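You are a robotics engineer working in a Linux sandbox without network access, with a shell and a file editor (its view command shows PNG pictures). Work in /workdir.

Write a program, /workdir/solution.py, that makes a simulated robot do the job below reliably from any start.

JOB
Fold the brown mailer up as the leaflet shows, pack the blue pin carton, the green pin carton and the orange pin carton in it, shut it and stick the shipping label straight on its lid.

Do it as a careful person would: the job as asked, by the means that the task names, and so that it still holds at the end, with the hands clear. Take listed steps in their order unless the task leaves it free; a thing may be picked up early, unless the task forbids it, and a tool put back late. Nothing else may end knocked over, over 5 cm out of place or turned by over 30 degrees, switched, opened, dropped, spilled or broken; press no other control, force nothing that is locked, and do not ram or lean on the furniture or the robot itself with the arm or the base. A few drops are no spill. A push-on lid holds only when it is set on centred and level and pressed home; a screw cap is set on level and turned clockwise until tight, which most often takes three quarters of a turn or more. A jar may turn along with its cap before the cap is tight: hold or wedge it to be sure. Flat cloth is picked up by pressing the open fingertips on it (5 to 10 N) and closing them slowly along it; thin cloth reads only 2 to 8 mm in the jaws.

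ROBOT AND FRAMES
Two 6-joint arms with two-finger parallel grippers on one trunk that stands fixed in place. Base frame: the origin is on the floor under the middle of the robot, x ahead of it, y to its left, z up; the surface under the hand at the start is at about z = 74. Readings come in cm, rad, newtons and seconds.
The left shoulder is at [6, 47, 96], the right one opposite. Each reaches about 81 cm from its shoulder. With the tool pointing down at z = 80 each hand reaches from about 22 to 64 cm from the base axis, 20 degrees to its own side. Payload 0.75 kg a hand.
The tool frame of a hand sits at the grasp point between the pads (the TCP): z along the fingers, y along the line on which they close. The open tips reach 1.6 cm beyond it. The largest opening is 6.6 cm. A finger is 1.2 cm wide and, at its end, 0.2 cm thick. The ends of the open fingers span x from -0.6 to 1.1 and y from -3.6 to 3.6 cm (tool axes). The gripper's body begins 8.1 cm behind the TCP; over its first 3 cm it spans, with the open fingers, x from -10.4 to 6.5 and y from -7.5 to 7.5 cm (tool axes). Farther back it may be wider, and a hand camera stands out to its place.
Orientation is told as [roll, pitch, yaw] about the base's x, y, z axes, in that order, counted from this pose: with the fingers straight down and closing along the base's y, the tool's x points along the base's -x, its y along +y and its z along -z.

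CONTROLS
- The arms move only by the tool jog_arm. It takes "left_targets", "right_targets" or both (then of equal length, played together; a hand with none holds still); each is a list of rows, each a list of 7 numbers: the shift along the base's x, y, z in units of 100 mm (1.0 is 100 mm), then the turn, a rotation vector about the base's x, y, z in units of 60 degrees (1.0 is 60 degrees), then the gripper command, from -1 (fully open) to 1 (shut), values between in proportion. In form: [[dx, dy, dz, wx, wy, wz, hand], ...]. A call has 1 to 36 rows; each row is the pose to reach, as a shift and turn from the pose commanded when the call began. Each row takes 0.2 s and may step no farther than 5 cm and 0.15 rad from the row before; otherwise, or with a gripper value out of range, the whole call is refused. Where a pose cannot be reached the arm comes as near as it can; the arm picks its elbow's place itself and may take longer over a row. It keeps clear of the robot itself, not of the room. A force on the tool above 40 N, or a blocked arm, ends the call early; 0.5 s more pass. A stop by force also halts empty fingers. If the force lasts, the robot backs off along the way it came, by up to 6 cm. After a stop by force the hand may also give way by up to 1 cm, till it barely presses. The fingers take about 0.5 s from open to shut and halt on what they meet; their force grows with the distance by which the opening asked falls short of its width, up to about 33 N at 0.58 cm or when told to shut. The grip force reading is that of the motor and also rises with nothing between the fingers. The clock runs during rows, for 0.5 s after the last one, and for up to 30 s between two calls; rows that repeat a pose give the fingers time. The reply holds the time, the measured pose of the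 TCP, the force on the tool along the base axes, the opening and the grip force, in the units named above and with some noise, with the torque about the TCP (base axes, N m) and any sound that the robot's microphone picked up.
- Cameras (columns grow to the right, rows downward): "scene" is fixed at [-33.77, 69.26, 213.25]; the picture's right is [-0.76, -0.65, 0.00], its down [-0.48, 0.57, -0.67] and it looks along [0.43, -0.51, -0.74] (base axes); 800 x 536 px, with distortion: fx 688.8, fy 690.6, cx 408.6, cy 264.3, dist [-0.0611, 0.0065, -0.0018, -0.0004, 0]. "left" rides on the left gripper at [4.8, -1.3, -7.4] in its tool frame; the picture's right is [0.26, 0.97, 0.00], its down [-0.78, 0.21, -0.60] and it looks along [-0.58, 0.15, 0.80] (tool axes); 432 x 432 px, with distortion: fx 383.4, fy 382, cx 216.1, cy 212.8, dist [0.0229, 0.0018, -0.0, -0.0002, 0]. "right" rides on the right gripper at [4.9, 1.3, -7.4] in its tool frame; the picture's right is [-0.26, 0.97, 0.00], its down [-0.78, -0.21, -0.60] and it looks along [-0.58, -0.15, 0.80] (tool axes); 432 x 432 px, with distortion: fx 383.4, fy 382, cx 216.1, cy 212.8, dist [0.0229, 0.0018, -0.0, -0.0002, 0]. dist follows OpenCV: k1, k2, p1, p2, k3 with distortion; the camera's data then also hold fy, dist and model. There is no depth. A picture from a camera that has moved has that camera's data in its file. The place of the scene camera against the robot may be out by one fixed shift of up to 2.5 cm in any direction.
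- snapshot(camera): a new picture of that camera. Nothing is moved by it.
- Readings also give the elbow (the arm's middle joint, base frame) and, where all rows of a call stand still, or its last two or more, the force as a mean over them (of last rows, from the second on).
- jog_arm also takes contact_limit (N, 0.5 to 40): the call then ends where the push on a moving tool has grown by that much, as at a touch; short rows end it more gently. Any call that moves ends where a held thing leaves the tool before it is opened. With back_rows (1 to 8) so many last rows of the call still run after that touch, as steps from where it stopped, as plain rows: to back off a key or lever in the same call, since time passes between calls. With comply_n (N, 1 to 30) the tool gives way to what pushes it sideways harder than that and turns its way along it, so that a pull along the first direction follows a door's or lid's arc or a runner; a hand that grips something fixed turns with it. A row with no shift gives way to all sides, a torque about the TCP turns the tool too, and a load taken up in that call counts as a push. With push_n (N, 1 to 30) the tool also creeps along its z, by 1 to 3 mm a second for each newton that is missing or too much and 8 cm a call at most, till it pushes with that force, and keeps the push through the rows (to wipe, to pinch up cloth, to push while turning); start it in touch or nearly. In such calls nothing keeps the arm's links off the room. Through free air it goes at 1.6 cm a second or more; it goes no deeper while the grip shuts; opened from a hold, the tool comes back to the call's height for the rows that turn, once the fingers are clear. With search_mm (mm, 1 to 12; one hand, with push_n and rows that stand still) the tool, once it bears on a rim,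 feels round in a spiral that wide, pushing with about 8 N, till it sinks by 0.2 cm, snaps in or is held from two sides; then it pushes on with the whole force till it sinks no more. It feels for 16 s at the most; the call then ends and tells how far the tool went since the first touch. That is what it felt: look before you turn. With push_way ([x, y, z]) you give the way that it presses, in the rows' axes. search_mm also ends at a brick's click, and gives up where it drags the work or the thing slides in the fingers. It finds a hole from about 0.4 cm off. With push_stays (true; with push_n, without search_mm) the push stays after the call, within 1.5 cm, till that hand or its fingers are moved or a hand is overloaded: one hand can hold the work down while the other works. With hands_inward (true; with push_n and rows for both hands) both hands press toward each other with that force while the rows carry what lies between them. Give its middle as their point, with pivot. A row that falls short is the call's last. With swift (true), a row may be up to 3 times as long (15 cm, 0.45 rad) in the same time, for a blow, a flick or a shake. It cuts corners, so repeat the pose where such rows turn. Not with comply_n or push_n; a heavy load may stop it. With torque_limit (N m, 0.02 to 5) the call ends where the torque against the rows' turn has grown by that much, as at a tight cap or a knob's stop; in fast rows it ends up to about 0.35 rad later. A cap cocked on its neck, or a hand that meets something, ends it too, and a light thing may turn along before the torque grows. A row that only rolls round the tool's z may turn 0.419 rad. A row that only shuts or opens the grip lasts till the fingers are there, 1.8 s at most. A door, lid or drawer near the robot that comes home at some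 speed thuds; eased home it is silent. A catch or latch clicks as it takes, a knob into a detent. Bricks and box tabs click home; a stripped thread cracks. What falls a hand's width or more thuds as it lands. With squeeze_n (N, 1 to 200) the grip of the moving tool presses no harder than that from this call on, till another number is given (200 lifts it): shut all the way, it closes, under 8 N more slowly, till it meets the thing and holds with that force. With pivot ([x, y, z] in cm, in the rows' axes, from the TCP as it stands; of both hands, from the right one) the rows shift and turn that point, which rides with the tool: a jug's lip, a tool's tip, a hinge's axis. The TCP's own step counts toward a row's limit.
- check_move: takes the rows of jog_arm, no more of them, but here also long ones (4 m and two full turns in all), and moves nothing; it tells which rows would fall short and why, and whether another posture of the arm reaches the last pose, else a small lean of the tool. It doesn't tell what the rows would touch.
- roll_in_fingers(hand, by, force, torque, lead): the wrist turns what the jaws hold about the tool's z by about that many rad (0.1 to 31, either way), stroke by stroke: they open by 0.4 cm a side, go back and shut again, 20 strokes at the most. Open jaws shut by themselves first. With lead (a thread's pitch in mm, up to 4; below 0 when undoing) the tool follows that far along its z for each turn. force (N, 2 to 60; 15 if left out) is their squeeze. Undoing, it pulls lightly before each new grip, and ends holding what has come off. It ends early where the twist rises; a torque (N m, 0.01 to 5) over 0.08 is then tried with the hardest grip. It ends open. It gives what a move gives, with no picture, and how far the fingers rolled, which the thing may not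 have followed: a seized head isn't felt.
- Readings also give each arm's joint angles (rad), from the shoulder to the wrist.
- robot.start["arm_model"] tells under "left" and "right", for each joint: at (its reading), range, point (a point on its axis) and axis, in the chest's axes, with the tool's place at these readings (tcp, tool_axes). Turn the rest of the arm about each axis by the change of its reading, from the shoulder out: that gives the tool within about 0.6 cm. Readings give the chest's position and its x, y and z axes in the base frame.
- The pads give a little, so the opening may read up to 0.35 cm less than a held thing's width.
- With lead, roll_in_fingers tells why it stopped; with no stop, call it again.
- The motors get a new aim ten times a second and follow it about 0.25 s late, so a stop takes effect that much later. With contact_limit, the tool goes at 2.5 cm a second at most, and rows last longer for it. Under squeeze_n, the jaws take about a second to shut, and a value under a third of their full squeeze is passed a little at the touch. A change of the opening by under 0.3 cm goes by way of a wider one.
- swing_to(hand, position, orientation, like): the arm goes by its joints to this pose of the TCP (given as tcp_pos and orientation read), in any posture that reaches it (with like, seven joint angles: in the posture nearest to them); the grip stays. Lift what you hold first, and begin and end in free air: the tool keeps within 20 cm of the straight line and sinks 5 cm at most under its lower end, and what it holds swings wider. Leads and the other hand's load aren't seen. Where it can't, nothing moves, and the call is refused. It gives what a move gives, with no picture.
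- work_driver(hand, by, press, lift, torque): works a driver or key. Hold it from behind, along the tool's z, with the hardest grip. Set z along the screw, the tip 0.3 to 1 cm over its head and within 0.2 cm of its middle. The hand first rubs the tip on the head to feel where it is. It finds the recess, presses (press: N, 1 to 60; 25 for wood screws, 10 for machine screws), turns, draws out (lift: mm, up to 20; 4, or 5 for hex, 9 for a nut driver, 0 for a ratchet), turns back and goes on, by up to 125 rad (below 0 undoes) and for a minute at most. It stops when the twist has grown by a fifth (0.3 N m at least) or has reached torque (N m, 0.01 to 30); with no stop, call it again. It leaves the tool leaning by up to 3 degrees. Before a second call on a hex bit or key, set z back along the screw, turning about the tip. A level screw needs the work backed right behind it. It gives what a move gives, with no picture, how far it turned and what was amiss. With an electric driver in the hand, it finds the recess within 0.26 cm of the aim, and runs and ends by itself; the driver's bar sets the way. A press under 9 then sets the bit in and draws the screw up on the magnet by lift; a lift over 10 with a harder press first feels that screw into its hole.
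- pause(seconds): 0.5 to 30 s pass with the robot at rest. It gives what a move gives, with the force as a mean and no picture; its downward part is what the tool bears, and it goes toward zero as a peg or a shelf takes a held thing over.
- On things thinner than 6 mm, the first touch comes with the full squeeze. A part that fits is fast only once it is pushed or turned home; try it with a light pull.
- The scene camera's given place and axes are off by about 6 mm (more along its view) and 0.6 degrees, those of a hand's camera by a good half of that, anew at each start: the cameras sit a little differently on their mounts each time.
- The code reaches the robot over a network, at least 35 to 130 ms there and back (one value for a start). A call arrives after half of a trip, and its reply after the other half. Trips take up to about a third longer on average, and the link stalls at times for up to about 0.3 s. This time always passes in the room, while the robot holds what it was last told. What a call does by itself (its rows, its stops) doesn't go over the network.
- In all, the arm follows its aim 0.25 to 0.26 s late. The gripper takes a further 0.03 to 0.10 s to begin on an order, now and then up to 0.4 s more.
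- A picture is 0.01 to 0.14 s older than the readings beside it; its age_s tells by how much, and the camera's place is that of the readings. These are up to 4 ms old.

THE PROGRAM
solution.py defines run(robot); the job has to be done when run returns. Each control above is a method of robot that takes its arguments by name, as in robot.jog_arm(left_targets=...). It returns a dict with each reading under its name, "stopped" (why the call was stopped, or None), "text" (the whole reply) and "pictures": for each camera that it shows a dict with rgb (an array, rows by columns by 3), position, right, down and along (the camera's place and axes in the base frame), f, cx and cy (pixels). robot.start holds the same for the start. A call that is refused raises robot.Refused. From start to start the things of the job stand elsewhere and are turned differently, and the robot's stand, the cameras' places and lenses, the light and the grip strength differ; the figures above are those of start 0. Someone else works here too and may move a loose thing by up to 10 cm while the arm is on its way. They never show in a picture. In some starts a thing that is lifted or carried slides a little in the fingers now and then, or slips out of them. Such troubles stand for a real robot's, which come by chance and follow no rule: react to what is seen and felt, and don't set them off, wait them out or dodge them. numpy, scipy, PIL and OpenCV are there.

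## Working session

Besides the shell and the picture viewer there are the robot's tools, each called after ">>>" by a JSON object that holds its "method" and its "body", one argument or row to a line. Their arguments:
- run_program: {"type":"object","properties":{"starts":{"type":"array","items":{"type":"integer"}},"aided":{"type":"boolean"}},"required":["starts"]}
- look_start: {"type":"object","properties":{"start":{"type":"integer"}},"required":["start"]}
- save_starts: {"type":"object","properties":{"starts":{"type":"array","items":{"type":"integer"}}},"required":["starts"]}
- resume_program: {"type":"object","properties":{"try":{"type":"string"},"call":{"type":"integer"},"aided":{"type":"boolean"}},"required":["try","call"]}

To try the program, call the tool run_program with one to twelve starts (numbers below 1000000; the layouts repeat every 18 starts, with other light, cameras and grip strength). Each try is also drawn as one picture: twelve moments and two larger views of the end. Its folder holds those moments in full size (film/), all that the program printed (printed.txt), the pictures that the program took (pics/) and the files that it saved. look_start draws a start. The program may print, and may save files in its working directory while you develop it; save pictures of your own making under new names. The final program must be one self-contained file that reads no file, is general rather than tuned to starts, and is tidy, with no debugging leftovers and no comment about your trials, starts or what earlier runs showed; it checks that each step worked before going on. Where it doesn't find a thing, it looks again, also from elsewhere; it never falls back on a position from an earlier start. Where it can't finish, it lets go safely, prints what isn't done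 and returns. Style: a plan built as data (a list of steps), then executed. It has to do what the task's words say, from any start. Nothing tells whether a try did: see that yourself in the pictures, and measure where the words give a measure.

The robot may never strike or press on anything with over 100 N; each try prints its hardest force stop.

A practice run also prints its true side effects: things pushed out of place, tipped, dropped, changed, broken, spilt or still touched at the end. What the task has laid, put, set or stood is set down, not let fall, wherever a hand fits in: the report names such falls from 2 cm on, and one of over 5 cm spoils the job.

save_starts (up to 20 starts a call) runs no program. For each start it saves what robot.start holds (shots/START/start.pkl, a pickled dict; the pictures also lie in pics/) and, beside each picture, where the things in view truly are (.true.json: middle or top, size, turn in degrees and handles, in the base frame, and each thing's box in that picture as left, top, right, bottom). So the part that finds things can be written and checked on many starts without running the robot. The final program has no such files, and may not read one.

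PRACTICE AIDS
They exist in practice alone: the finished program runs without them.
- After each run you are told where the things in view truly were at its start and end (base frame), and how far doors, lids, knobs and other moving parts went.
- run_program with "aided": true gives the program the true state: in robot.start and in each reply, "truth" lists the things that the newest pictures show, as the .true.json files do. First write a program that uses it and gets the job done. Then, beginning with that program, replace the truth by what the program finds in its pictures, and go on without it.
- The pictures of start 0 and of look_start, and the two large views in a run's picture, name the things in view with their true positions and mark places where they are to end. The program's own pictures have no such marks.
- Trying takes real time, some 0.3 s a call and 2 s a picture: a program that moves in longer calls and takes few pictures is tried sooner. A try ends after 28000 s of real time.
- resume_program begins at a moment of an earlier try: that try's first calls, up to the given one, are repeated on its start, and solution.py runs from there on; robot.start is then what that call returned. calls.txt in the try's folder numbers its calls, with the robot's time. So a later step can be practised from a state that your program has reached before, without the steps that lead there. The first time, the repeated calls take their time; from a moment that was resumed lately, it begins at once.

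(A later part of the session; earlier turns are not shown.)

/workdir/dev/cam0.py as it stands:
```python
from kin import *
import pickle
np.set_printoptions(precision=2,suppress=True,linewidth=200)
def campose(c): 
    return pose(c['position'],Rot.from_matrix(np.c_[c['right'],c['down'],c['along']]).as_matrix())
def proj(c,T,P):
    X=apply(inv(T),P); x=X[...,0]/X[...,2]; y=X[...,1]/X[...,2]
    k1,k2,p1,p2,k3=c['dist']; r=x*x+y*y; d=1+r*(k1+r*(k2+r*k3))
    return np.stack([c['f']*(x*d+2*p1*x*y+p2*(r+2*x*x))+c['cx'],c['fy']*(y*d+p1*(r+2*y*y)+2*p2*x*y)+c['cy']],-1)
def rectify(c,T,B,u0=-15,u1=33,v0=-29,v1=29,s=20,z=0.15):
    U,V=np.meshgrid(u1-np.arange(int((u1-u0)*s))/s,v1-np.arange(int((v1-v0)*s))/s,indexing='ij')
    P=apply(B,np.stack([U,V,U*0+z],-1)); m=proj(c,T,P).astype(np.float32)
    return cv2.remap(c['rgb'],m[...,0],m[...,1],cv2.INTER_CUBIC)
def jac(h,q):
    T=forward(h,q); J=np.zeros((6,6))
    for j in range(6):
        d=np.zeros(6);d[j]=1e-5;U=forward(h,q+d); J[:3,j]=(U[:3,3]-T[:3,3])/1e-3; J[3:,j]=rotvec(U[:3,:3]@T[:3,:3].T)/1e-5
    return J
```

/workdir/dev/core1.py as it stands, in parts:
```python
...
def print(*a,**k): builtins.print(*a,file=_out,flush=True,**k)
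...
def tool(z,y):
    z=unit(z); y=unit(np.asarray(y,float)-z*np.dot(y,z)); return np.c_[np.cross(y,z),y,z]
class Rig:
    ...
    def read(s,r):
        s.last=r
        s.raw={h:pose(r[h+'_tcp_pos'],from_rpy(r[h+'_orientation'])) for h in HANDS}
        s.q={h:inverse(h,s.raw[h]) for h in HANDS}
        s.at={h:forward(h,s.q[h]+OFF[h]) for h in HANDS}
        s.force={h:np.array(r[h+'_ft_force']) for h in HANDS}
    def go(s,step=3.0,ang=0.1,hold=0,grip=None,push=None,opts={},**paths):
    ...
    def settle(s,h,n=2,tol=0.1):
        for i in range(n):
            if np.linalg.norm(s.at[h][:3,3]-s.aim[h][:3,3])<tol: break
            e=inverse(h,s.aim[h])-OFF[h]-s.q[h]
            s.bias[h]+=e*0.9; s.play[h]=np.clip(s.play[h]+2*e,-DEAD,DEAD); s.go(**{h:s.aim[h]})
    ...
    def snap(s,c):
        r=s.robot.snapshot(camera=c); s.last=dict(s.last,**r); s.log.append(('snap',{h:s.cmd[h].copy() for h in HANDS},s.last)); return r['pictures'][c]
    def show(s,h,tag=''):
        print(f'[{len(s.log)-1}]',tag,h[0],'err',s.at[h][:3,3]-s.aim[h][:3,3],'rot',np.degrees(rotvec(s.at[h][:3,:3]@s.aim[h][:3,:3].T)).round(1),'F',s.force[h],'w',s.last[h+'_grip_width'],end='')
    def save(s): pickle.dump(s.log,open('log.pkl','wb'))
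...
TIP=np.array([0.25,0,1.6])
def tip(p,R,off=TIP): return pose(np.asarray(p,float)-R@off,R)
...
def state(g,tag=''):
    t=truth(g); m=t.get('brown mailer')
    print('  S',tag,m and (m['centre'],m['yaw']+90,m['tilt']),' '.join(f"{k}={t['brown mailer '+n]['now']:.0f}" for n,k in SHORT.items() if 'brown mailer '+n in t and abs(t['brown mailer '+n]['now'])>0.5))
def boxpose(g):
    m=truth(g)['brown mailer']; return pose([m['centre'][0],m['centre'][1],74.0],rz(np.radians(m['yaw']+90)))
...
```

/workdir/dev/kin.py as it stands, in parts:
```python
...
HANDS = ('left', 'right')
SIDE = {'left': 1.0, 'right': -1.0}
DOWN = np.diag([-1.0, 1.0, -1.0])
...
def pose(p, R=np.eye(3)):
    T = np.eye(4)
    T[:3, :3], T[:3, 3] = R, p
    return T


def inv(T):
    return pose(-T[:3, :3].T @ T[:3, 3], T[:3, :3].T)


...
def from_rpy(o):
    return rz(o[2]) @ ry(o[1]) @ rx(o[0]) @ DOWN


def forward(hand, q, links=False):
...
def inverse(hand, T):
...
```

View /workdir/pics/leaf.png

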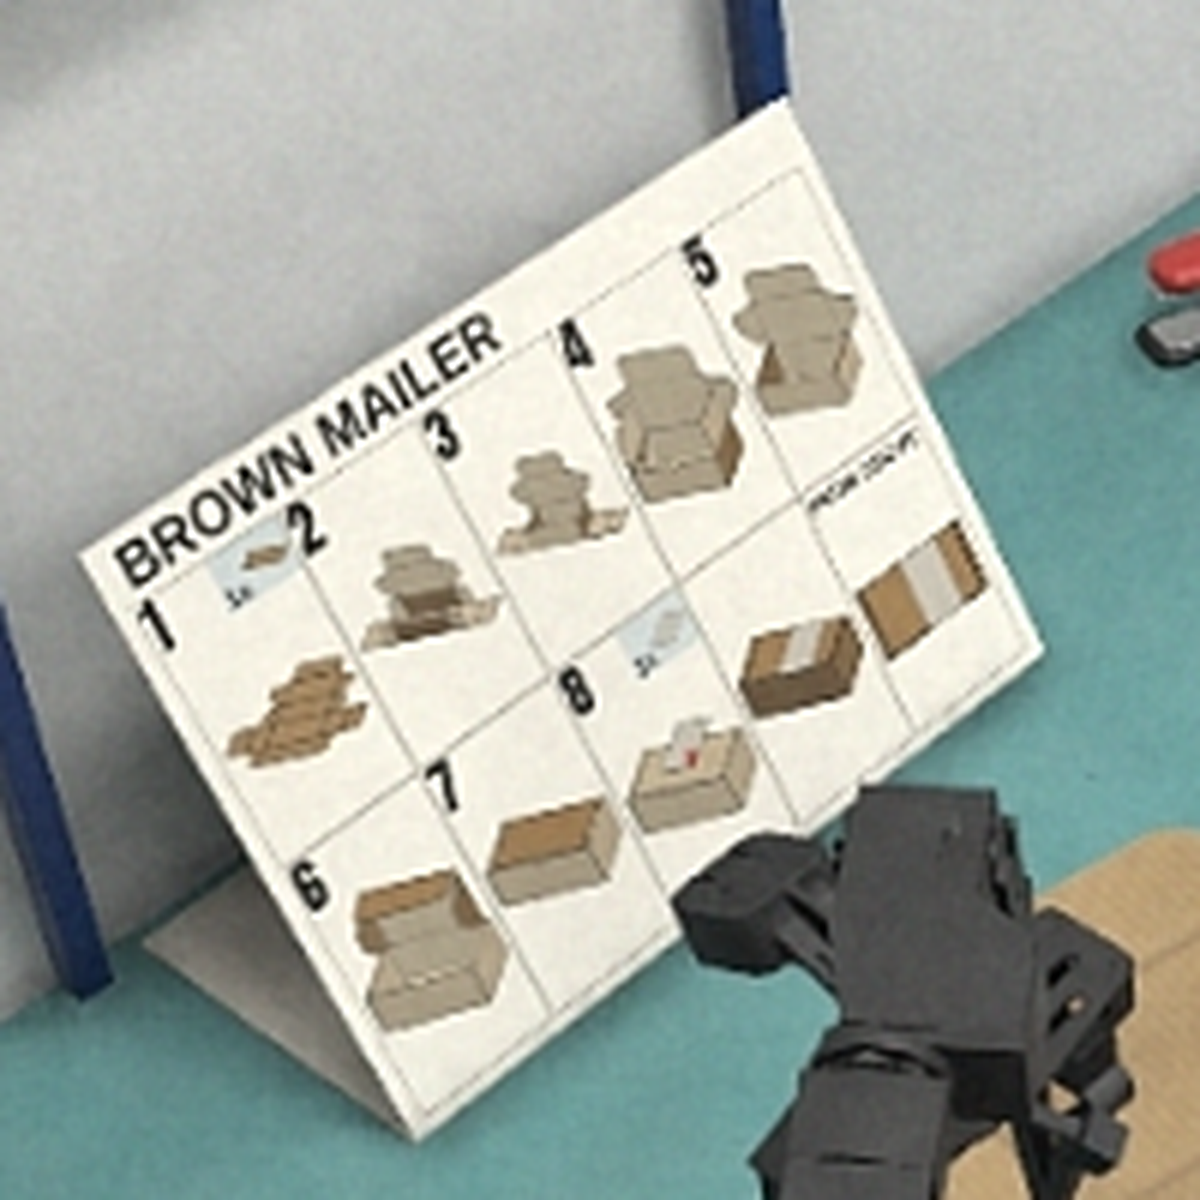

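View /workdir/pics/blank.png

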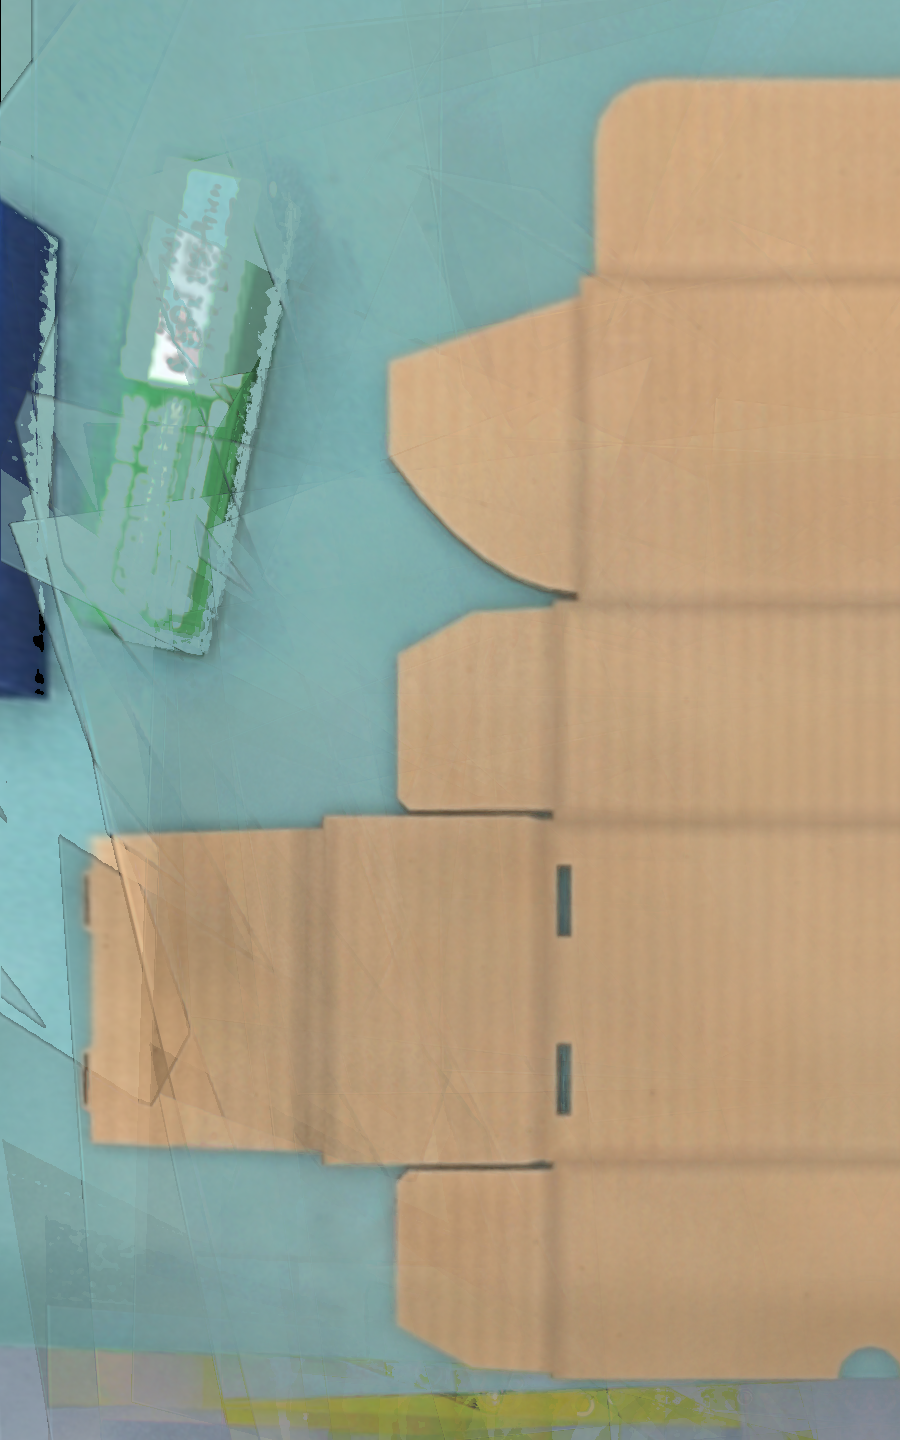

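```bash
cd /workdir/dev; cat > e5.py <<'EOF'
def both(f): return {h:f(h,SIDE[h]) for h in HANDS}
def squeeze(g,B,u,vh,L,stages,F=6,lean=0.0,tilt=0.0):
    R=both(lambda h,s: tool([lean,-s*tilt,-1],[0,1,0]))
    off=TIP+[0.6*np.sign(lean),0,0]
    dz={h:0 for h in HANDS}; dv={h:0 for h in HANDS}
    P=lambda h,r,z: B@tip([u,SIDE[h]*(vh+r+dv[h]),z+dz[h]],R[h],off)
    sh=lambda t:(g.show('left',t),g.show('right'),state(g))
    g.go(**both(lambda h,s:P(h,L+1.0,6))); g.go(**both(lambda h,s:P(h,L+1.0,0.5)),step=1); g.settle('left'); g.settle('right'); sh('above')
    for z in (-0.3,-0.6,-0.9):
        g.go(**both(lambda h,s:P(h,L+1.0,z)),step=0.4,hold=1)
        if min(g.at[h][2,3]-g.aim[h][2,3] for h in HANDS)>0.25: break
    for h in HANDS: dz[h]=g.at[h][2,3]-P(h,0,0)[2,3]
    sh(f'touch {dz}')
    g.go(**both(lambda h,s:P(h,L+1.0,-0.15)))
    g.go(**both(lambda h,s:P(h,L-0.6,0.15)),step=0.3,hold=1); sh('edge')
    for h in HANDS: dv[h]=(inv(B)@g.at[h]@np.r_[off,1])[1]*SIDE[h]-vh-L
    print('dv',dv)
    g.go(**both(lambda h,s:P(h,L,0)),push=both(lambda h,s:B[:3,:3]@[0,-s*F,-1])); sh('load')
    a0=0
    for a in stages:
        for b in np.linspace(a0,a,3)[1:]:
            t=np.radians(b)
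            g.go(**both(lambda h,s:P(h,L*np.cos(t)+0.1*np.sin(t),0.1+L*np.sin(t)-0.1*np.cos(t))),push=both(lambda h,s:B[:3,:3]@[0,-s*F*np.cos(t),-F*np.sin(t)]),step=0.6)
        a0=a; sh(a)
    g.go(**both(lambda h,s:P(h,(L+3)*np.cos(t),(L+3)*np.sin(t))),push=both(lambda h,s:[0,0,0]),step=1); sh('off')
    g.go(**both(lambda h,s:P(h,L+3,12))); state(g)
def body(g):
    g.go(left=pose([34,30,95],DOWN),right=pose([36,-30,95],DOWN),grip={'left':1,'right':1})
    g.snap('scene'); B=boxpose(g)
    squeeze(g,B,8.8,10.49,5.24,(10,25,45)); g.snap('scene')
    squeeze(g,boxpose(g),-8.5,10.49,5.24,(20,45,75)); g.snap('scene')
    squeeze(g,boxpose(g),19.4,9.7,6.35,(20,45,75,110),lean=0.3); g.snap('scene')
    squeeze(g,boxpose(g),0,18.4,7.6,(20,45,70)); g.snap('scene')
    g.read(g.robot.pause(seconds=20)); state(g)
EOF
cat kin.py core1.py e5.py > ../solution.py
```

```text
(no output)
```

>>> {"method": "run_program", "body": {
  "starts": [7],
  "aided": true
}}

```text
start 7: the program ran to its end; ended at 118 s after 83 calls; force stops 0; side effects: none; picture: runs/008_start7/film.png
truly, at the start (base frame, cm): brown mailer middle [34.5, -1.0, 74.1], turned -88.0 degrees; blue pin carton middle [51.0, 28.6, 74.8], turned -180.0 degrees; brown mailer inside top [34.9, -1.0, 74.3], turned -88.0 degrees; green pin carton middle [52.8, 21.8, 74.8], turned -9.0 degrees; orange pin carton middle [55.2, 35.8, 74.8], turned -17.0 degrees; shipping label middle [43.1, -52.7, 81.5], turned -108.0 degrees; brown mailer right outer wall middle [35.1, -15.5, 74.1], turned to -0.0 degrees (shut 90.0, open 0.0); brown mailer left inner wall middle [33.7, 21.4, 74.1], turned to 0.0 degrees (shut 90.0, open 0.0); brown mailer right front ear middle [25.8, -14.4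, 74.1], turned to -0.0 degrees (shut 90.0, open 0.0); brown mailer left wall top middle [33.8, 17.5, 74.1], turned to 0.0 degrees (shut 90.0, open 0.0); brown mailer right wall top middle [35.2, -19.5, 74.1], turned to 0.0 degrees (shut 90.0, open 0.0); brown mailer front wall middle [25.2, -1.4, 74.1], turned to -0.0 degrees (shut 90.0, open 0.0); brown mailer right back ear middle [44.2, -13.7, 74.1], turned to 0.0 degrees (shut 90.0, open 0.0); brown mailer left outer wall middle [34.0, 13.5, 74.1], turned to -0.0 degrees (shut 90.0, open 0.0); brown mailer back wall middle [43.8, -0.7, 74.1], turned to -0.0 degrees (shut 90.0, open 0.0); brown mailer left back ear middle [43.2, 12.3, 74.1], turned to 0.0 degrees (shut 90.0, open 0.0)
truly, at the end (base frame, cm): brown mailer middle [33.7, -0.1, 74.2], turned -89.0 degrees; blue pin carton middle [51.0, 28.6, 74.8], turned -180.0 degrees; brown mailer inside top [34.1, -0.1, 74.3], turned -89.0 degrees; green pin carton middle [52.8, 21.8, 74.8], turned -9.0 degrees; orange pin carton middle [55.2, 35.8, 74.8], turned -17.0 degrees; shipping label middle [43.1, -52.7, 81.5], turned -108.0 degrees; brown mailer left inner wall middle [33.4, 22.3, 74.2], turned to 0.0 degrees (shut 90.0, open 0.0); brown mailer right inner wall middle [34.0, -22.5, 74.2], turned to -0.0 degrees (shut 90.0, open 0.0); brown mailer left wall top middle [33.4, 18.4, 74.2], turned to 0.0 degrees (shut 90.0, open 0.0); brown mailer right wall top middle [33.9, -18.6, 74.2], turned to 0.0 degrees (shut 90.0, open 0.0); brown mailer left outer wall middle [33.5, 14.4, 74.2], turned to 0.0 degrees (shut 90.0, open 0.0); brown mailer right outer wall middle [33.9, -14.6, 74.2], turned to 0.1 degrees (shut 90.0, open 0.0); brown mailer left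 front ear middle [24.3, 12.8, 74.2], turned to 0.8 degrees (shut 90.0, open 0.0); brown mailer left back ear middle [42.7, 13.0, 74.2], turned to 0.0 degrees (shut 90.0, open 0.0); brown mailer right front ear middle [24.7, -13.2, 74.2], turned to 0.8 degrees (shut 90.0, open 0.0); brown mailer right back ear middle [43.0, -13.0, 74.2], turned to 0.2 degrees (shut 90.0, open 0.0)
truly, parts that move: brown mailer right outer wall turns from 90 (shut) to 0 (open) degrees: -0 at the start, -0 to 0.1 on the way, 0.1 at the end; brown mailer left inner wall turns from 90 (shut) to 0 (open) degrees: 0 at the start, 0 to 0 on the way, 0 at the end; brown mailer right front ear turns from 90 (shut) to 0 (open) degrees: -0 at the start, -0 to 0.8 on the way, 0.8 at the end; brown mailer left wall top turns from 90 (shut) to 0 (open) degrees: 0 at the start, 0 to 0 on the way, 0 at the end; brown mailer right wall top turns from 90 (shut) to 0 (open) degrees: 0 at the start, 0 to 0.1 on the way, 0 at the end; brown mailer front wall turns from 90 (shut) to 0 (open) degrees: -0 at the start, -0 to -0 on the way, -0 at the end; brown mailer right back ear turns from 90 (shut) to 0 (open) degrees: 0 at the start, 0 to 14.6 on the way, 0.2 at the end; brown mailer left outer wall turns from 90 (shut) to 0 (open) degrees: -0 at the start, -0 to -0 on the way, 0 at the end
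```

```bash
cd /workdir; cat $(ls -d runs/* | tail -1)/out.txt
```

```text
[7] above l err [-0.07 -0.   -0.08] rot [ 0.2 -0.1 -0. ] F [ 0.4 -1.7  0.8] w 0.0[7]  r err [ 0.07  0.05 -0.  ] rot [-0.2 -0.   0.4] F [-2.8 -1.6  1.7] w 0.0  S  ([34.5, -1.0, 74.1], 2.0, 0) 
[9] touch {'left': np.float64(0.02067897554712772), 'right': np.float64(-0.15741168384830928)} l err [-0.03 -0.02  0.62] rot [ 0.1 -0.2 -0. ] F [-3.2  2.  10.2] w 0.0[9]  r err [0.14 0.09 0.44] rot [-0.2  0.1  0.2] F [-8.1 -5.8 10. ] w 0.0  S  ([34.5, -1.0, 74.1], 2.0, 0) 
[11] edge l err [ 0.17  0.89 -0.08] rot [1.1 0.5 0.2] F [-4.7  7.9  2.9] w 0.0[11]  r err [ 0.47 -1.01 -0.16] rot [-0.7  0.6 -0.7] F [-5.4 -9.   2.9] w 0.0  S  ([34.6, -1.2, 74.2], 2.0, 0) 
dv {'left': np.float64(0.3131993785272229), 'right': np.float64(0.44181273193624904)}
[12] load l err [0.05 0.02 0.06] rot [ 0.3 -0.4 -0.4] F [6.1 2.  0.6] w 0.0[12]  r err [ 0.12  0.07 -0.  ] rot [-0.3 -0.2  0.5] F [ 4.6 -1.6 -0.1] w 0.0  S  ([34.4, -1.2, 74.1], 1.0, 0) 
[14] 10 l err [-0.55  0.15 -0.72] rot [ 1.   0.7 -0.7] F [-0.3  4.4 -2. ] w 0.0[14]  r err [-0.48  0.17 -0.55] rot [-0.6  0.7  0.8] F [ 1.1 -3.4 -2.3] w 0.0  S  ([33.8, -1.1, 74.1], 1.0, 0) Lbe=1 Rbe=4
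[16] 25 l err [-0.58  0.33 -0.97] rot [ 1.2  0.7 -0.6] F [ 0.   6.8 -0.6] w 0.0[16]  r err [-0.45 -0.05 -0.92] rot [-1.1  1.   0.4] F [ 0.  -6.3 -2.9] w 0.0  S  ([33.8, -1.1, 74.2], 1.0, 0) Lbe=13 Rbe=15
[18] 45 l err [-1.24 -0.74 -0.85] rot [ 0.6  0.7 -1.5] F [-0.7  0.8 -1.5] w 0.0[18]  r err [-1.08  1.   -0.79] rot [-0.2  0.5  1.8] F [-0.3  0.3 -1.5] w 0.0  S  ([33.8, -1.0, 74.2], 1.0, 0) 
[19] off l err [ 0.09  0.35 -0.41] rot [ 0.5  0.3 -0.1] F [ 3.3 -3.8 -2.2] w 0.0[19]  r err [ 0.3  -0.22 -0.34] rot [-0.4  0.4  0.1] F [ 3.7  3.9 -2.3] w 0.0  S  ([33.8, -1.0, 74.2], 1.0, 0) 
  S  ([33.8, -1.0, 74.2], 1.0, 0) 
[27] above l err [-0.07  0.11 -0.16] rot [0.3 0.  0.2] F [ 1.2 -0.4 -1. ] w 0.0[27]  r err [0.03 0.08 0.09] rot [ 0.3 -0.2 -0. ] F [ 2.6  2.8 -1.9] w 0.0  S  ([33.8, -1.0, 74.2], 1.0, 0) 
[29] touch {'left': np.float64(0.03575293565040738), 'right': np.float64(-0.16151670732813272)} l err [-0.02 -0.03  0.64] rot [-0.2 -0.2  0.3] F [-2.3  6.1 17.8] w 0.0[29]  r err [ 0.11 -0.02  0.44] rot [ 0.1 -0.4 -0.2] F [-2.6 -4.6 15.4] w 0.0  S  ([33.8, -1.0, 74.2], 1.0, 0) 
[31] edge l err [ 0.04  1.04 -0.1 ] rot [1.1 0.4 0.4] F [-3.5 11.1  4.7] w 0.0[31]  r err [ 0.19 -0.95 -0.07] rot [-0.9  0.3 -0.6] F [-2.  -8.4  2. ] w 0.0  S  ([33.9, -1.3, 74.2], 2.0, 0) 
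dv {'left': np.float64(0.46809511211781896), 'right': np.float64(0.37084141520112723)}
[32] load l err [0.04 0.01 0.04] rot [-0.2 -0.4 -0.2] F [ 3.5  1.7 -0.8] w 0.0[32]  r err [ 0.13 -0.01  0.1 ] rot [ 0.1 -0.5  0.2] F [ 2.6 -0.7 -2.2] w 0.0  S  ([33.9, -1.3, 74.2], 2.0, 0) 
[34] 20 l err [-0.6  -0.5   0.08] rot [-0.2 -0.2 -1.1] F [ 0.   0.8 -2.9] w 0.0[34]  r err [-0.35  0.57  0.18] rot [ 0.7 -0.6  0.9] F [-1.  -0.9 -2.5] w 0.0  S  ([33.6, -1.3, 74.2], 2.0, 0) Lfe=1 Rfe=1
[36] 45 l err [-0.51 -0.22 -0.22] rot [-0.1 -0.2 -1. ] F [ 0.7  0.9 -2.5] w 0.0[36]  r err [-0.34  0.48  0.06] rot [ 0.3 -0.2  0.6] F [ 0.7 -1.5 -1.4] w 0.0  S  ([33.6, -1.3, 74.2], 2.0, 0) Lfe=1 Rfe=1
[38] 75 l err [-0.34  0.28 -0.28] rot [ 0.4  0.1 -0.4] F [-2.1  3.   0.6] w 0.0[38]  r err [-0.2  -0.13 -0.17] rot [-0.  -0.2  0. ] F [-1.7 -3.4  1.2] w 0.0  S  ([33.6, -1.3, 74.2], 2.0, 0) Lfe=1 Rfe=1
[39] off l err [-0.03  0.19 -0.2 ] rot [0.3 0.2 0. ] F [ 1.3 -3.6 -2. ] w 0.0[39]  r err [ 0.13 -0.05  0.12] rot [ 0.2 -0.4  0.3] F [ 0.9  4.1 -0.8] w 0.0  S  ([33.6, -1.3, 74.2], 2.0, 0) Lfe=1 Rfe=1
  S  ([33.6, -1.3, 74.2], 2.0, 0) Lfe=1 Rfe=1
[47] above l err [ 0.2   0.14 -0.04] rot [0.1 0.  0.4] F [-3.8  3.   1.8] w 0.0[47]  r err [-0.    0.07  0.05] rot [ 0.1 -0.1  0.3] F [-1.2 -1.5  1.2] w 0.0  S  ([33.6, -1.3, 74.2], 2.0, 0) 
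[49] touch {'left': np.float64(0.006242065396037333), 'right': np.float64(-0.15529853255216608)} l err [0.28 0.12 0.61] rot [0.1 0.  0.5] F [-7.   4.6  8.7] w 0.0[49]  r err [-0.12  0.05  0.44] rot [-0.3  0.   0.1] F [-6.4 -4.3  9.9] w 0.0  S  ([33.6, -1.3, 74.2], 2.0, 0) 
[51] edge l err [ 0.25  1.18 -0.12] rot [0.8 0.7 1. ] F [-8.1 11.6  6.6] w 0.0[51]  r err [ 0.14 -0.92 -0.15] rot [-0.7  0.2 -0.4] F [-5.2 -7.6  1.4] w 0.0  S  ([33.7, -1.3, 74.2], 2.0, 0) 
dv {'left': np.float64(0.5929777919444152), 'right': np.float64(0.3472356740559466)}
[52] load l err [0.22 0.02 0.03] rot [ 0.1 -0.6 -0.3] F [7.2 2.8 1. ] w 0.0[52]  r err [ 0.11 -0.    0.01] rot [-0.3 -0.5  0.4] F [ 6.2 -3.   1.1] w 0.0  S  ([33.7, -1.4, 74.2], 2.0, 0) 
[54] 20 l err [-0.44  0.48 -1.32] rot [ 1.2  1.3 -0.1] F [-0.5  8.3 -1.9] w 0.0[54]  r err [-0.6   0.18 -0.71] rot [-0.5  0.4  1.3] F [ 2.  -6.5 -2.7] w 0.0  S  ([33.0, -1.1, 74.2], 2.0, 0) Lw=8 Rw=14
[56] 45 l err [-0.21  0.81 -1.15] rot [1.4 1.2 0.1] F [-1.2  8.5 -0.7] w 0.0[56]  r err [-0.45 -0.36 -0.82] rot [-1.   0.9  0.4] F [-2.3 -6.3  0.6] w 0.0  S  ([33.2, -1.2, 74.2], 2.0, 0) Lw=32 Rw=36
[58] 75 l err [ 0.02  0.4  -0.3 ] rot [0.5 0.3 0.2] F [-6.   8.1  6.9] w 0.0[58]  r err [-0.33 -0.13 -0.24] rot [-0.2  0.2  0.1] F [-4.8 -6.7  3.7] w 0.0  S  ([33.3, -1.2, 74.2], 2.0, 0) Lw=71 Rw=72
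[60] 110 l err [ 0.31  1.33 -0.93] rot [0.7 1.  1.2] F [-5.7  6.3  2.7] w 0.0[60]  r err [ 0.39 -1.2  -0.58] rot [-0.4  0.6 -0.8] F [-5.  -6.2  2.8] w 0.0  S  ([33.3, -1.2, 74.2], 2.0, 0) Lw=102 Rw=100
[61] off l err [ 0.34  0.72 -0.24] rot [0.5 0.3 0.5] F [-7.1 11.1 -0.4] w 0.0[61]  r err [ 0.2  -0.75 -0.58] rot [-0.6  0.3 -0.4] F [-4.2 -8.   0.1] w 0.0  S  ([33.6, -1.1, 74.2], 2.0, 0) Lw=56 Rw=59
  S  ([33.6, -1.1, 74.2], 2.0, 0) Lw=53 Rw=55
[69] above l err [0.13 0.16 0.14] rot [-0.2 -0.4  0.3] F [ 3.1 -2.7 -2.1] w 0.0[69]  r err [ 0.21 -0.03 -0.06] rot [ 0.2 -0.2 -0.2] F [ 1.4  1.2 -0.4] w 0.0  S  ([33.6, -1.1, 74.2], 2.0, 0) Lfe=1 Rfe=1
[70] touch {'left': np.float64(0.06571457996567176), 'right': np.float64(-0.04881317665100937)} l err [-0.04  0.33  0.37] rot [0.3 0.  0.4] F [-2.9  2.4  8.8] w 0.0[70]  r err [0.11 0.03 0.25] rot [ 0.  -0.1  0.2] F [-1.8 -1.   9.9] w 0.0  S  ([33.6, -1.1, 74.2], 2.0, 0) Lfe=1 Rfe=1
[72] edge l err [0.08 0.18 0.28] rot [ 0.1 -0.2  0.4] F [-3.   3.   1.3] w 0.0[72]  r err [ 0.09 -0.22 -0.11] rot [-0.   0.  -0.2] F [-2.3 -1.6  0.5] w 0.0  S  ([33.7, -0.8, 74.2], 2.0, 0) Lfe=1 Rfe=1
dv {'left': np.float64(-0.4247758845764533), 'right': np.float64(-0.3809972291773196)}
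[73] load l err [-0.03 -0.63  0.44] rot [-0.5 -0.8 -0.6] F [0.7 0.3 1.3] w 0.0[73]  r err [-0.17  0.53  0.06] rot [ 0.3 -0.3  0.6] F [ 1.  -0.2  2.6] w 0.0  S  ([33.7, -0.3, 74.2], 1.0, 0) Lfe=1 Rfe=1
[75] 20 l err [-0.25 -0.82  0.25] rot [-0.4 -0.3 -1. ] F [-0.8 -0.1 -2.2] w 0.0[75]  r err [-0.58  1.09 -0.04] rot [ 0.6 -0.1  1.1] F [ 0.1 -1.7 -2.3] w 0.0  S  ([33.7, -0.1, 74.2], 1.0, 0) Lfe=1 Rfe=1
[77] 45 l err [-0.57 -0.4   0.21] rot [-0.4 -0.2 -0.7] F [-0.3  0.8 -2.2] w 0.0[77]  r err [-0.57  0.77 -0.17] rot [0.5 0.2 0.8] F [-0.9 -0.6 -2.4] w 0.0  S  ([33.7, -0.1, 74.2], 1.0, 0) Lfe=1 Rfe=1
[79] 70 l err [-0.41  0.08 -0.14] rot [ 0.3  0.  -0.3] F [-3.4  3.2  0.3] w 0.0[79]  r err [-0.38  0.12 -0.23] rot [0.  0.4 0.1] F [-2.  -2.   1.5] w 0.0  S  ([33.7, -0.1, 74.2], 1.0, 0) Lfe=1 Rfe=1
[80] off l err [0.07 0.17 0.21] rot [-0.2 -0.4  0.1] F [ 2.7 -3.3 -1.2] w 0.0[80]  r err [-0.02  0.12  0.03] rot [-0.  0. -0.] F [ 0.1 -0.3 -1.7] w 0.0  S  ([33.7, -0.1, 74.2], 1.0, 0) Lfe=1 Rfe=1
  S  ([33.7, -0.1, 74.2], 1.0, 0) Lfe=1 Rfe=1
  S  ([33.7, -0.1, 74.2], 1.0, 0) Lfe=1 Rfe=1
```

```bash
cd /workdir/dev; cat > kp.py <<'EOF'
from cam0 import *
import glob
import matplotlib
EOF
python3 kp.py 2>&1 | tail -1; cat > kp.py <<'EOF'
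from cam0 import *
import glob
from PIL import Image, ImageDraw
KP=np.array([55.,265,250,65,130,15])
def sagt(h,q):
    T,sh,el,wr=forward(h,q,True); J=jac(h,q); c=T[:3,3]-T[:3,2]*10
    t=np.array([np.cross(c-o,[0,0,7.0])@J[3:,j]/100 for j,o in enumerate([sh,sh,el,wr,wr,wr])])*[1,1,1.4,1.1,0.75,1]
    t[1]+=np.cross(el-sh,[0,0,5.5])@J[3:,1]/100
    return t
D={h:[] for h in HANDS}
for f in ['007_start7','008_start7']:
    log=pickle.load(open(f'../runs/{f}/log.pkl','rb'))
    for k,c,r in log:
        if k!='jog' or r['stopped']: continue
        for h in HANDS:
            q=inverse(h,pose(r[h+'_tcp_pos'],from_rpy(r[h+'_orientation']))); qc=inverse(h,c[h])
            J=jac(h,q); tau=J.T@np.r_[r[h+'_ft_force'],r[h+'_ft_torque']]
            D[h].append(np.r_[qc-q-sagt(h,q)/KP,-tau])
im=Image.new('RGB',(1200,800),'white'); d=ImageDraw.Draw(im)
for h,col in zip(HANDS,('red','blue')):
    A=np.array(D[h])
    for j in range(6):
        x,y=A[:,j],A[:,6+j]; p=np.polyfit(y,x,1); print(h,j,'KP',round(1/p[0],1),'off deg',np.degrees(p[1]).round(2),'res deg',np.degrees(np.std(x-np.polyval(p,y))).round(2),'range',np.degrees([x.min(),x.max()]))
        ox,oy=200+400*(j%3),200+400*(j//3); sy=180/[6,8,6,1.5,2,0.4][j]
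        d.line((ox-190,oy,ox+190,oy),fill='gray'); d.line((ox,oy-190,ox,oy+190),fill='gray')
        for a,b in zip(np.degrees(x),y): d.ellipse((ox+a*60-2,oy-b*sy-2,ox+a*60+2,oy-b*sy+2),fill=col)
im.save('../pics/a.png')
EOF
python3 kp.py
```

```text
ModuleNotFoundError: No module named 'matplotlib'
left 0 KP 82.3 off deg -0.07 res deg 0.26 range [-0.42  2.99]
left 1 KP 207.4 off deg -0.19 res deg 0.52 range [-1.42  1.49]
left 2 KP 173.9 off deg -0.18 res deg 0.27 range [-1.79  1.03]
left 3 KP 46.4 off deg -0.03 res deg 0.2 range [-0.64  1.46]
left 4 KP 205.6 off deg 0.28 res deg 0.32 range [-1.    1.02]
left 5 KP 22.3 off deg 0.0 res deg 0.25 range [-0.91  0.62]
right 0 KP 74.4 off deg 0.12 res deg 0.3 range [-0.53  2.88]
right 1 KP 159.3 off deg -0.09 res deg 0.59 range [-1.44  1.5 ]
right 2 KP 162.0 off deg -0.35 res deg 0.42 range [-1.94  1.48]
right 3 KP 70.7 off deg -0.04 res deg 0.28 range [-0.76  1.41]
right 4 KP 380.6 off deg 0.36 res deg 0.37 range [-0.7   1.42]
right 5 KP 13.2 off deg 0.5 res deg 0.35 range [-0.55  1.52]
```

View /workdir/pics/a.png

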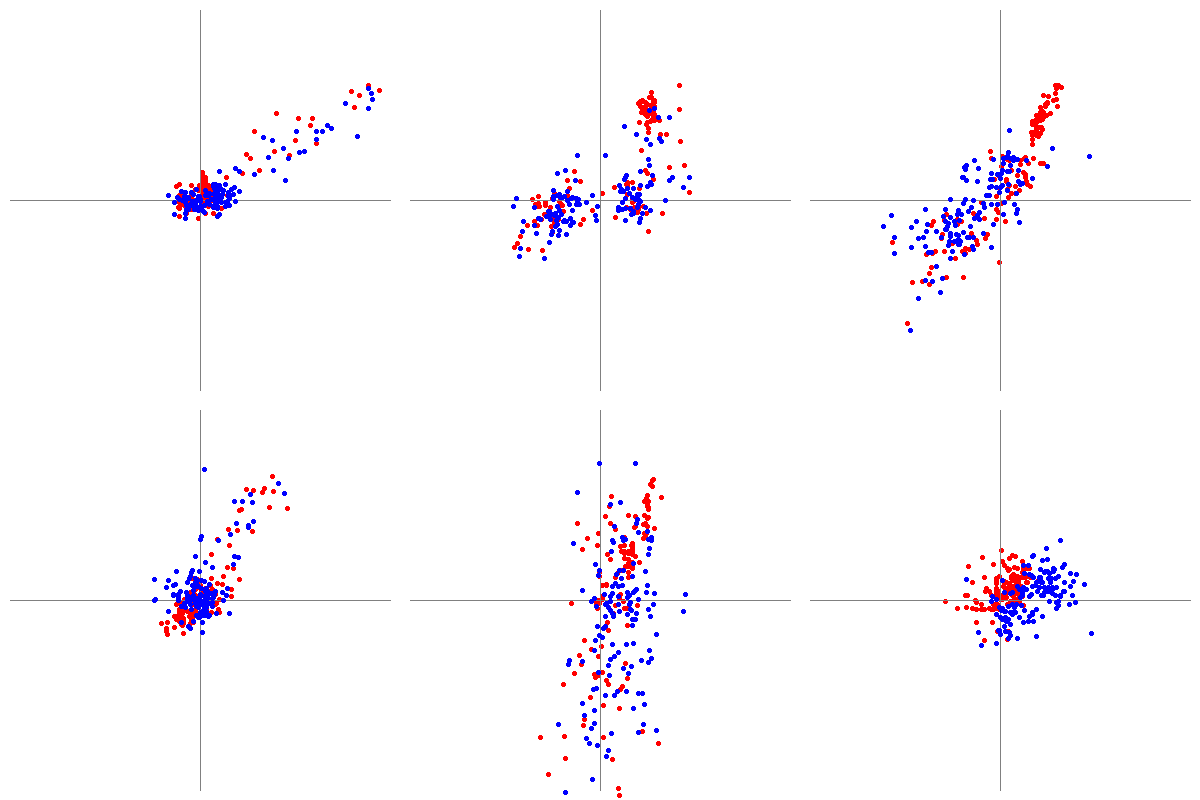

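```bash
cd /workdir/dev; cat > e6.py <<'EOF'
def both(f): return {h:f(h,SIDE[h]) for h in HANDS}
def body(g):
    KP[:]=[80,265,250,65,180,15]
    rng=np.random.default_rng(0)
    g.go(left=pose([34,30,95],DOWN),right=pose([36,-30,95],DOWN),grip={'left':1,'right':1})
    for (x,y),z in (((33,33),[0,0,-1]),((46,18),[-0.3,-0.3,-1])):
        P=lambda h,zz: tip([x,SIDE[h]*y-1,74+zz],tool([z[0]*0.5,z[1]*SIDE[h],z[2]],[0,1,0]))
        if x==46: P=lambda h,zz: tip([42,SIDE[h]*(40 if h=='left' else 30),74+zz],tool([0.5,SIDE[h]*-0.4,-1],[0,1,0]))
        g.go(**both(lambda h,s:P(h,8))); g.go(**both(lambda h,s:P(h,0.5)),step=1); g.settle('left'); g.settle('right')
        g.go(**both(lambda h,s:P(h,0)),push=both(lambda h,s:[0,0,-10]),hold=2)
        g.go(**both(lambda h,s:g.at[h]),push=both(lambda h,s:[0,0,-10]),hold=2)
        for i in range(22):
            N=rng.uniform(6,26); a=rng.uniform(0,6.28); F=np.array([0.55*N*np.cos(a),0.55*N*np.sin(a),-N])
            g.go(push=both(lambda h,s:F*[1,s,1]),hold=3); print(F.round(1),end=' '); g.show('left'); g.show('right'); print()
        g.go(push=both(lambda h,s:[0,0,0]),hold=3)
        g.go(**both(lambda h,s:P(h,8)))
EOF
cat kin.py core1.py e6.py > ../solution.py
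```

```text
(no output)
```

>>> {"method": "run_program", "body": {
  "starts": [7],
  "aided": true
}}

```text
start 7: the program ran to its end; ended at 92 s after 65 calls; force stops 0; side effects: none; picture: runs/009_start7/film.png
truly, at the start (base frame, cm): brown mailer middle [34.5, -1.0, 74.1], turned -88.0 degrees; blue pin carton middle [51.0, 28.6, 74.8], turned -180.0 degrees; brown mailer inside top [34.9, -1.0, 74.3], turned -88.0 degrees; green pin carton middle [52.8, 21.8, 74.8], turned -9.0 degrees; orange pin carton middle [55.2, 35.8, 74.8], turned -17.0 degrees; shipping label middle [43.1, -52.7, 81.5], turned -108.0 degrees; brown mailer right outer wall middle [35.1, -15.5, 74.1], turned to -0.0 degrees (shut 90.0, open 0.0); brown mailer left inner wall middle [33.7, 21.4, 74.1], turned to 0.0 degrees (shut 90.0, open 0.0); brown mailer right front ear middle [25.8, -14.4, 74.1], turned to -0.0 degrees (shut 90.0, open 0.0); brown mailer left wall top middle [33.8, 17.5, 74.1], turned to 0.0 degrees (shut 90.0, open 0.0); brown mailer right wall top middle [35.2, -19.5, 74.1], turned to 0.0 degrees (shut 90.0, open 0.0); brown mailer front wall middle [25.2, -1.4, 74.1], turned to -0.0 degrees (shut 90.0, open 0.0); brown mailer right back ear middle [44.2, -13.7, 74.1], turned to 0.0 degrees (shut 90.0, open 0.0); brown mailer left outer wall middle [34.0, 13.5, 74.1], turned to -0.0 degrees (shut 90.0, open 0.0); brown mailer back wall middle [43.8, -0.7, 74.1], turned to -0.0 degrees (shut 90.0, open 0.0); brown mailer left back ear middle [43.2, 12.3, 74.1], turned to 0.0 degrees (shut 90.0, open 0.0)
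truly, at the end (base frame, cm): brown mailer middle [34.5, -1.0, 74.1], turned -88.0 degrees; blue pin carton middle [51.0, 28.6, 74.8], turned -180.0 degrees; brown mailer inside top [34.9, -1.0, 74.3], turned -88.0 degrees; green pin carton middle [52.8, 21.8, 74.8], turned -9.0 degrees; orange pin carton middle [55.2, 35.8, 74.8], turned -17.0 degrees; shipping label middle [43.1, -52.7, 81.5], turned -108.0 degrees; brown mailer right outer wall middle [35.1, -15.5, 74.1], turned to -0.0 degrees (shut 90.0, open 0.0); brown mailer right back ear middle [44.2, -13.7, 74.1], turned to 0.0 degrees (shut 90.0, open 0.0); brown mailer left inner wall middle [33.7, 21.4, 74.1], turned to 0.0 degrees (shut 90.0, open 0.0); brown mailer right lid wing middle [53.4, -12.7, 74.1], turned to 0.0 degrees (shut 90.0, open 0.0); brown mailer right front ear middle [25.8, -14.4, 74.1], turned to -0.0 degrees (shut 90.0, open 0.0); label feeder middle [45.6, -53.5, 77.7], turned -108.0 degrees; brown mailer left wall top middle [33.8, 17.5, 74.1], turned to 0.0 degrees (shut 90.0, open 0.0); brown mailer left back ear middle [43.2, 12.3, 74.1], turned to 0.0 degrees (shut 90.0, open 0.0); brown mailer left outer wall middle [34.0, 13.5, 74.1], turned to -0.0 degrees (shut 90.0, open 0.0); brown mailer left lid wing middle [52.4, 12.1, 74.1], turned to 0.0 degrees (shut 90.0, open 0.0)
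truly, parts that move: brown mailer right outer wall turns from 90 (shut) to 0 (open) degrees: -0 at the start, -0 to -0 on the way, -0 at the end; brown mailer left inner wall turns from 90 (shut) to 0 (open) degrees: 0 at the start, 0 to 0 on the way, 0 at the end; brown mailer right front ear turns from 90 (shut) to 0 (open) degrees: -0 at the start, -0 to -0 on the way, -0 at the end; brown mailer left wall top turns from 90 (shut) to 0 (open) degrees: 0 at the start, 0 to 0 on the way, 0 at the end; brown mailer right wall top turns from 90 (shut) to 0 (open) degrees: 0 at the start, 0 to 0 on the way, 0 at the end; brown mailer front wall turns from 90 (shut) to 0 (open) degrees: -0 at the start, -0 to -0 on the way, -0 at the end; brown mailer right back ear turns from 90 (shut) to 0 (open) degrees: 0 at the start, 0 to 0 on the way, 0 at the end; brown mailer left outer wall turns from 90 (shut) to 0 (open) degrees: -0 at the start, -0 to -0 on the way, -0 at the end
```

```bash
cd /workdir; cat $(ls -d runs/* | tail -1)/out.txt | cut -c1-220 | awk 'NR%2==0'; cd dev; sed -i "s/\['007_start7','008_start7'\]/['009_start7']/; s/\[6,8,6,1.5,2,0.4\]/[8,14,10,3,4,0.4]/; s/a\*60/a*40/g" kp.py; python3 kp.py
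```

```text
[ 3.7  0.4 -6.8] [11]  l err [0.11 0.5  0.03] rot [-0.2 -0.3  0.3] F [ 0.9 -0.3 -0.5] w 0.0[11]  r err [-0.01 -0.01 -0.01] rot [-0.2  0.  -0.1] F [-4.8 -2.5  8. ] w 0.0
[ -1.3  -9.9 -18.1] [13]  l err [-0.59 -0.72 -0.01] rot [-0.4 -0.  -1.4] F [ 0.8 -0.2  0.1] w 0.0[13]  r err [ 0.03 -0.04 -0.01] rot [-0.2  0.2 -0.1] F [ -2.3 -11.7  25.6] w 0.0
[ 12.3   0.2 -22.3] [15]  l err [0.39 0.44 0.01] rot [-0.4 -1.   0.3] F [-2.5 -1.6  4.3] w 0.0[15]  r err [ 0.02 -0.01 -0.01] rot [-0.3  0.1  0.1] F [-9.7  0.2 19.6] w 0.0
[  5.1  10.1 -20.6] [17]  l err [ 0.43  0.53 -0.01] rot [-0.4 -0.9  0.5] F [ 2.2 -7.6  9.2] w 0.0[17]  r err [ 0.01  0.01 -0.  ] rot [-0.3  0.1 -0.3] F [-6.2  7.2 25.5] w 0.0
[ -5.8   3.1 -12. ] [19]  l err [-0.03  0.54  0.01] rot [ 0.  -0.1  0.5] F [ 5.7 -1.4  4.7] w 0.0[19]  r err [ 0.   -0.03  0.02] rot [-0.3  0.1 -0.3] F [ 1.6 -0.3 21.9] w 0.0
[ -6.4  -8.5 -19.4] [21]  l err [-0.4   0.18 -0.02] rot [ 0.   0.1 -0.4] F [ 5.6  6.6 11.5] w 0.0[21]  r err [ 0.01 -0.05  0.02] rot [-0.3  0.1  0.1] F [  3.8 -10.5  21.8] w 0.0
[ 14.2  -1.8 -25.9] [23]  l err [-0.33  0.18 -0.03] rot [ 0.   0.1 -0.2] F [-10.   -0.9   8.8] w 0.0[23]  r err [ 0.05  0.01 -0.02] rot [-0.3  0.2  0. ] F [-10.3  -2.9  22.2] w 0.0
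[ -8.3   7.  -19.8] [25]  l err [-0.36  0.21  0.  ] rot [-0.2 -0.1 -0.3] F [ 6.8 -5.3 16.2] w 0.0[25]  r err [ 0.01 -0.01  0.01] rot [-0.2 -0.2 -0.1] F [ 3.   3.1 31.8] w 0.0
[ -3.3   8.4 -16.5] [27]  l err [-0.58 -0.02 -0.01] rot [-0.   0.1 -0.1] F [ 0.9 -8.9  9.3] w 0.0[27]  r err [0.02 0.   0.01] rot [-0.1  0.  -0.1] F [-0.3  4.7 26.7] w 0.0
[ -8.5  10.6 -24.7] [29]  l err [-0.23 -0.02 -0.01] rot [-0.4 -0.3 -0.4] F [  8.2 -12.2  15.5] w 0.0[29]  r err [0.01 0.   0.02] rot [-0.1  0.  -0.1] F [ 4.1  9.1 31.2] w 0.0
[ -5.2   8.4 -17.9] [31]  l err [-0.28  0.   -0.01] rot [-0.3 -0.3  0.2] F [ 4.1 -8.3 11.7] w 0.0[31]  r err [ 0.01 -0.    0.01] rot [-0.1 -0.1 -0.1] F [ 1.7  6.7 22.3] w 0.0
[ -4.2  -4.  -10.5] [43]  l err [-0.35 -0.31  0.07] rot [-0.3  0.3 -0.9] F [5.3 0.3 2.3] w 0.0[43]  r err [-0.14  0.03  0.06] rot [-0.1 -0.1  0.4] F [ 5.5 -0.9  4.8] w 0.0
[  0.8  11.9 -21.7] [45]  l err [-0.36  0.08  0.05] rot [-0.5  0.2 -0.4] F [  1.5 -11.2  11.6] w 0.0[45]  r err [-0.28  0.05  0.07] rot [ 0.4 -0.3  0.2] F [-2.2 13.8 17.1] w 0.0
[  4.1   5.7 -12.7] [47]  l err [-0.29  0.12  0.03] rot [-0.5  0.2 -0.1] F [-5.7 -4.3  8.9] w 0.0[47]  r err [-0.24  0.02  0.04] rot [ 0.4 -0.1  0.1] F [-4.7  5.9 12.5] w 0.0
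[  5.5   1.9 -10.6] [49]  l err [-0.27  0.16  0.03] rot [-0.3  0.4  0.1] F [-4.9 -0.9  6.3] w 0.0[49]  r err [-0.25 -0.02  0.04] rot [ 0.1 -0.1  0.6] F [-3.2  3.7  4.3] w 0.0
[-3.8 -2.1 -7.8] [51]  l err [-0.33  0.29  0.04] rot [-0.1  0.4 -0.2] F [1.7 2.7 2.2] w 0.0[51]  r err [-0.24 -0.09  0.04] rot [-0.3 -0.1  0.4] F [ 2.4 -2.2  5.2] w 0.0
[  5.1  -2.  -10. ] [53]  l err [-0.39 -0.05  0.06] rot [-0.1  0.2 -0.5] F [-1.   0.5  0.7] w 0.0[53]  r err [-0.29 -0.04  0.03] rot [-0.3 -0.1  0.6] F [-4.9 -1.   6. ] w 0.0
[  9.2  -4.5 -18.6] [55]  l err [-0.2   0.7   0.03] rot [0.1 0.2 0.7] F [-2.9  5.   5.7] w 0.0[55]  r err [-0.15 -0.18  0.04] rot [ 0.1  0.  -0. ] F [-4.4 -2.8  9.6] w 0.0
[ -7.8   4.  -16. ] [57]  l err [-0.23  0.14  0.06] rot [-0.2 -0.1 -0.1] F [ 7.6 -3.6  7.1] w 0.0[57]  r err [-0.18 -0.17  0.07] rot [-0.  -0.   0.2] F [ 6.5  2.3 10.7] w 0.0
[-13.3   3.4 -25. ] [59]  l err [-0.27  0.17  0.07] rot [-0.3  0.1  0.1] F [10.4 -1.9 18.4] w 0.0[59]  r err [-0.2  -0.16  0.05] rot [ 0.2 -0.1  0.2] F [ 9.9  2.5 19.8] w 0.0
[  2.   -8.9 -16.6] [61]  l err [-0.28  0.17  0.06] rot [-0.   0.  -0.4] F [0.7 7.3 7.4] w 0.0[61]  r err [-0.17 -0.17  0.01] rot [-0.3 -0.2  0.3] F [-1.6 -7.1 10.7] w 0.0
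[ 10.1  -4.6 -20.2] [63]  l err [-0.27  0.16  0.05] rot [-0.   0.1 -0.4] F [-7.8  4.2 11.2] w 0.0[63]  r err [-0.22 -0.14  0.01] rot [-0.1  0.   0.4] F [-0.7  0.1  5. ] w 0.0
left 0 KP 70.8 off deg -0.04 res deg 0.19 range [-2.96  2.75]
left 1 KP 246.2 off deg -0.2 res deg 0.31 range [-1.2   1.87]
left 2 KP 222.1 off deg 0.01 res deg 0.22 range [-0.66  2.25]
left 3 KP 69.1 off deg -0.34 res deg 0.75 range [-2.21  1.27]
left 4 KP 107.1 off deg 0.06 res deg 0.26 range [-1.67  1.63]
left 5 KP 16.8 off deg 0.38 res deg 0.71 range [-1.21  2.16]
right 0 KP 78.2 off deg 0.1 res deg 0.23 range [-3.21  2.62]
right 1 KP 271.4 off deg 0.06 res deg 0.27 range [-0.72  2.36]
right 2 KP 228.8 off deg -0.08 res deg 0.2 range [-0.79  2.43]
right 3 KP 63.6 off deg -0.2 res deg 0.6 range [-2.97  1.26]
right 4 KP 108.7 off deg -0.0 res deg 0.3 range [-2.34  0.75]
right 5 KP 48.5 off deg 0.63 res deg 0.61 range [-0.55  3.12]
```

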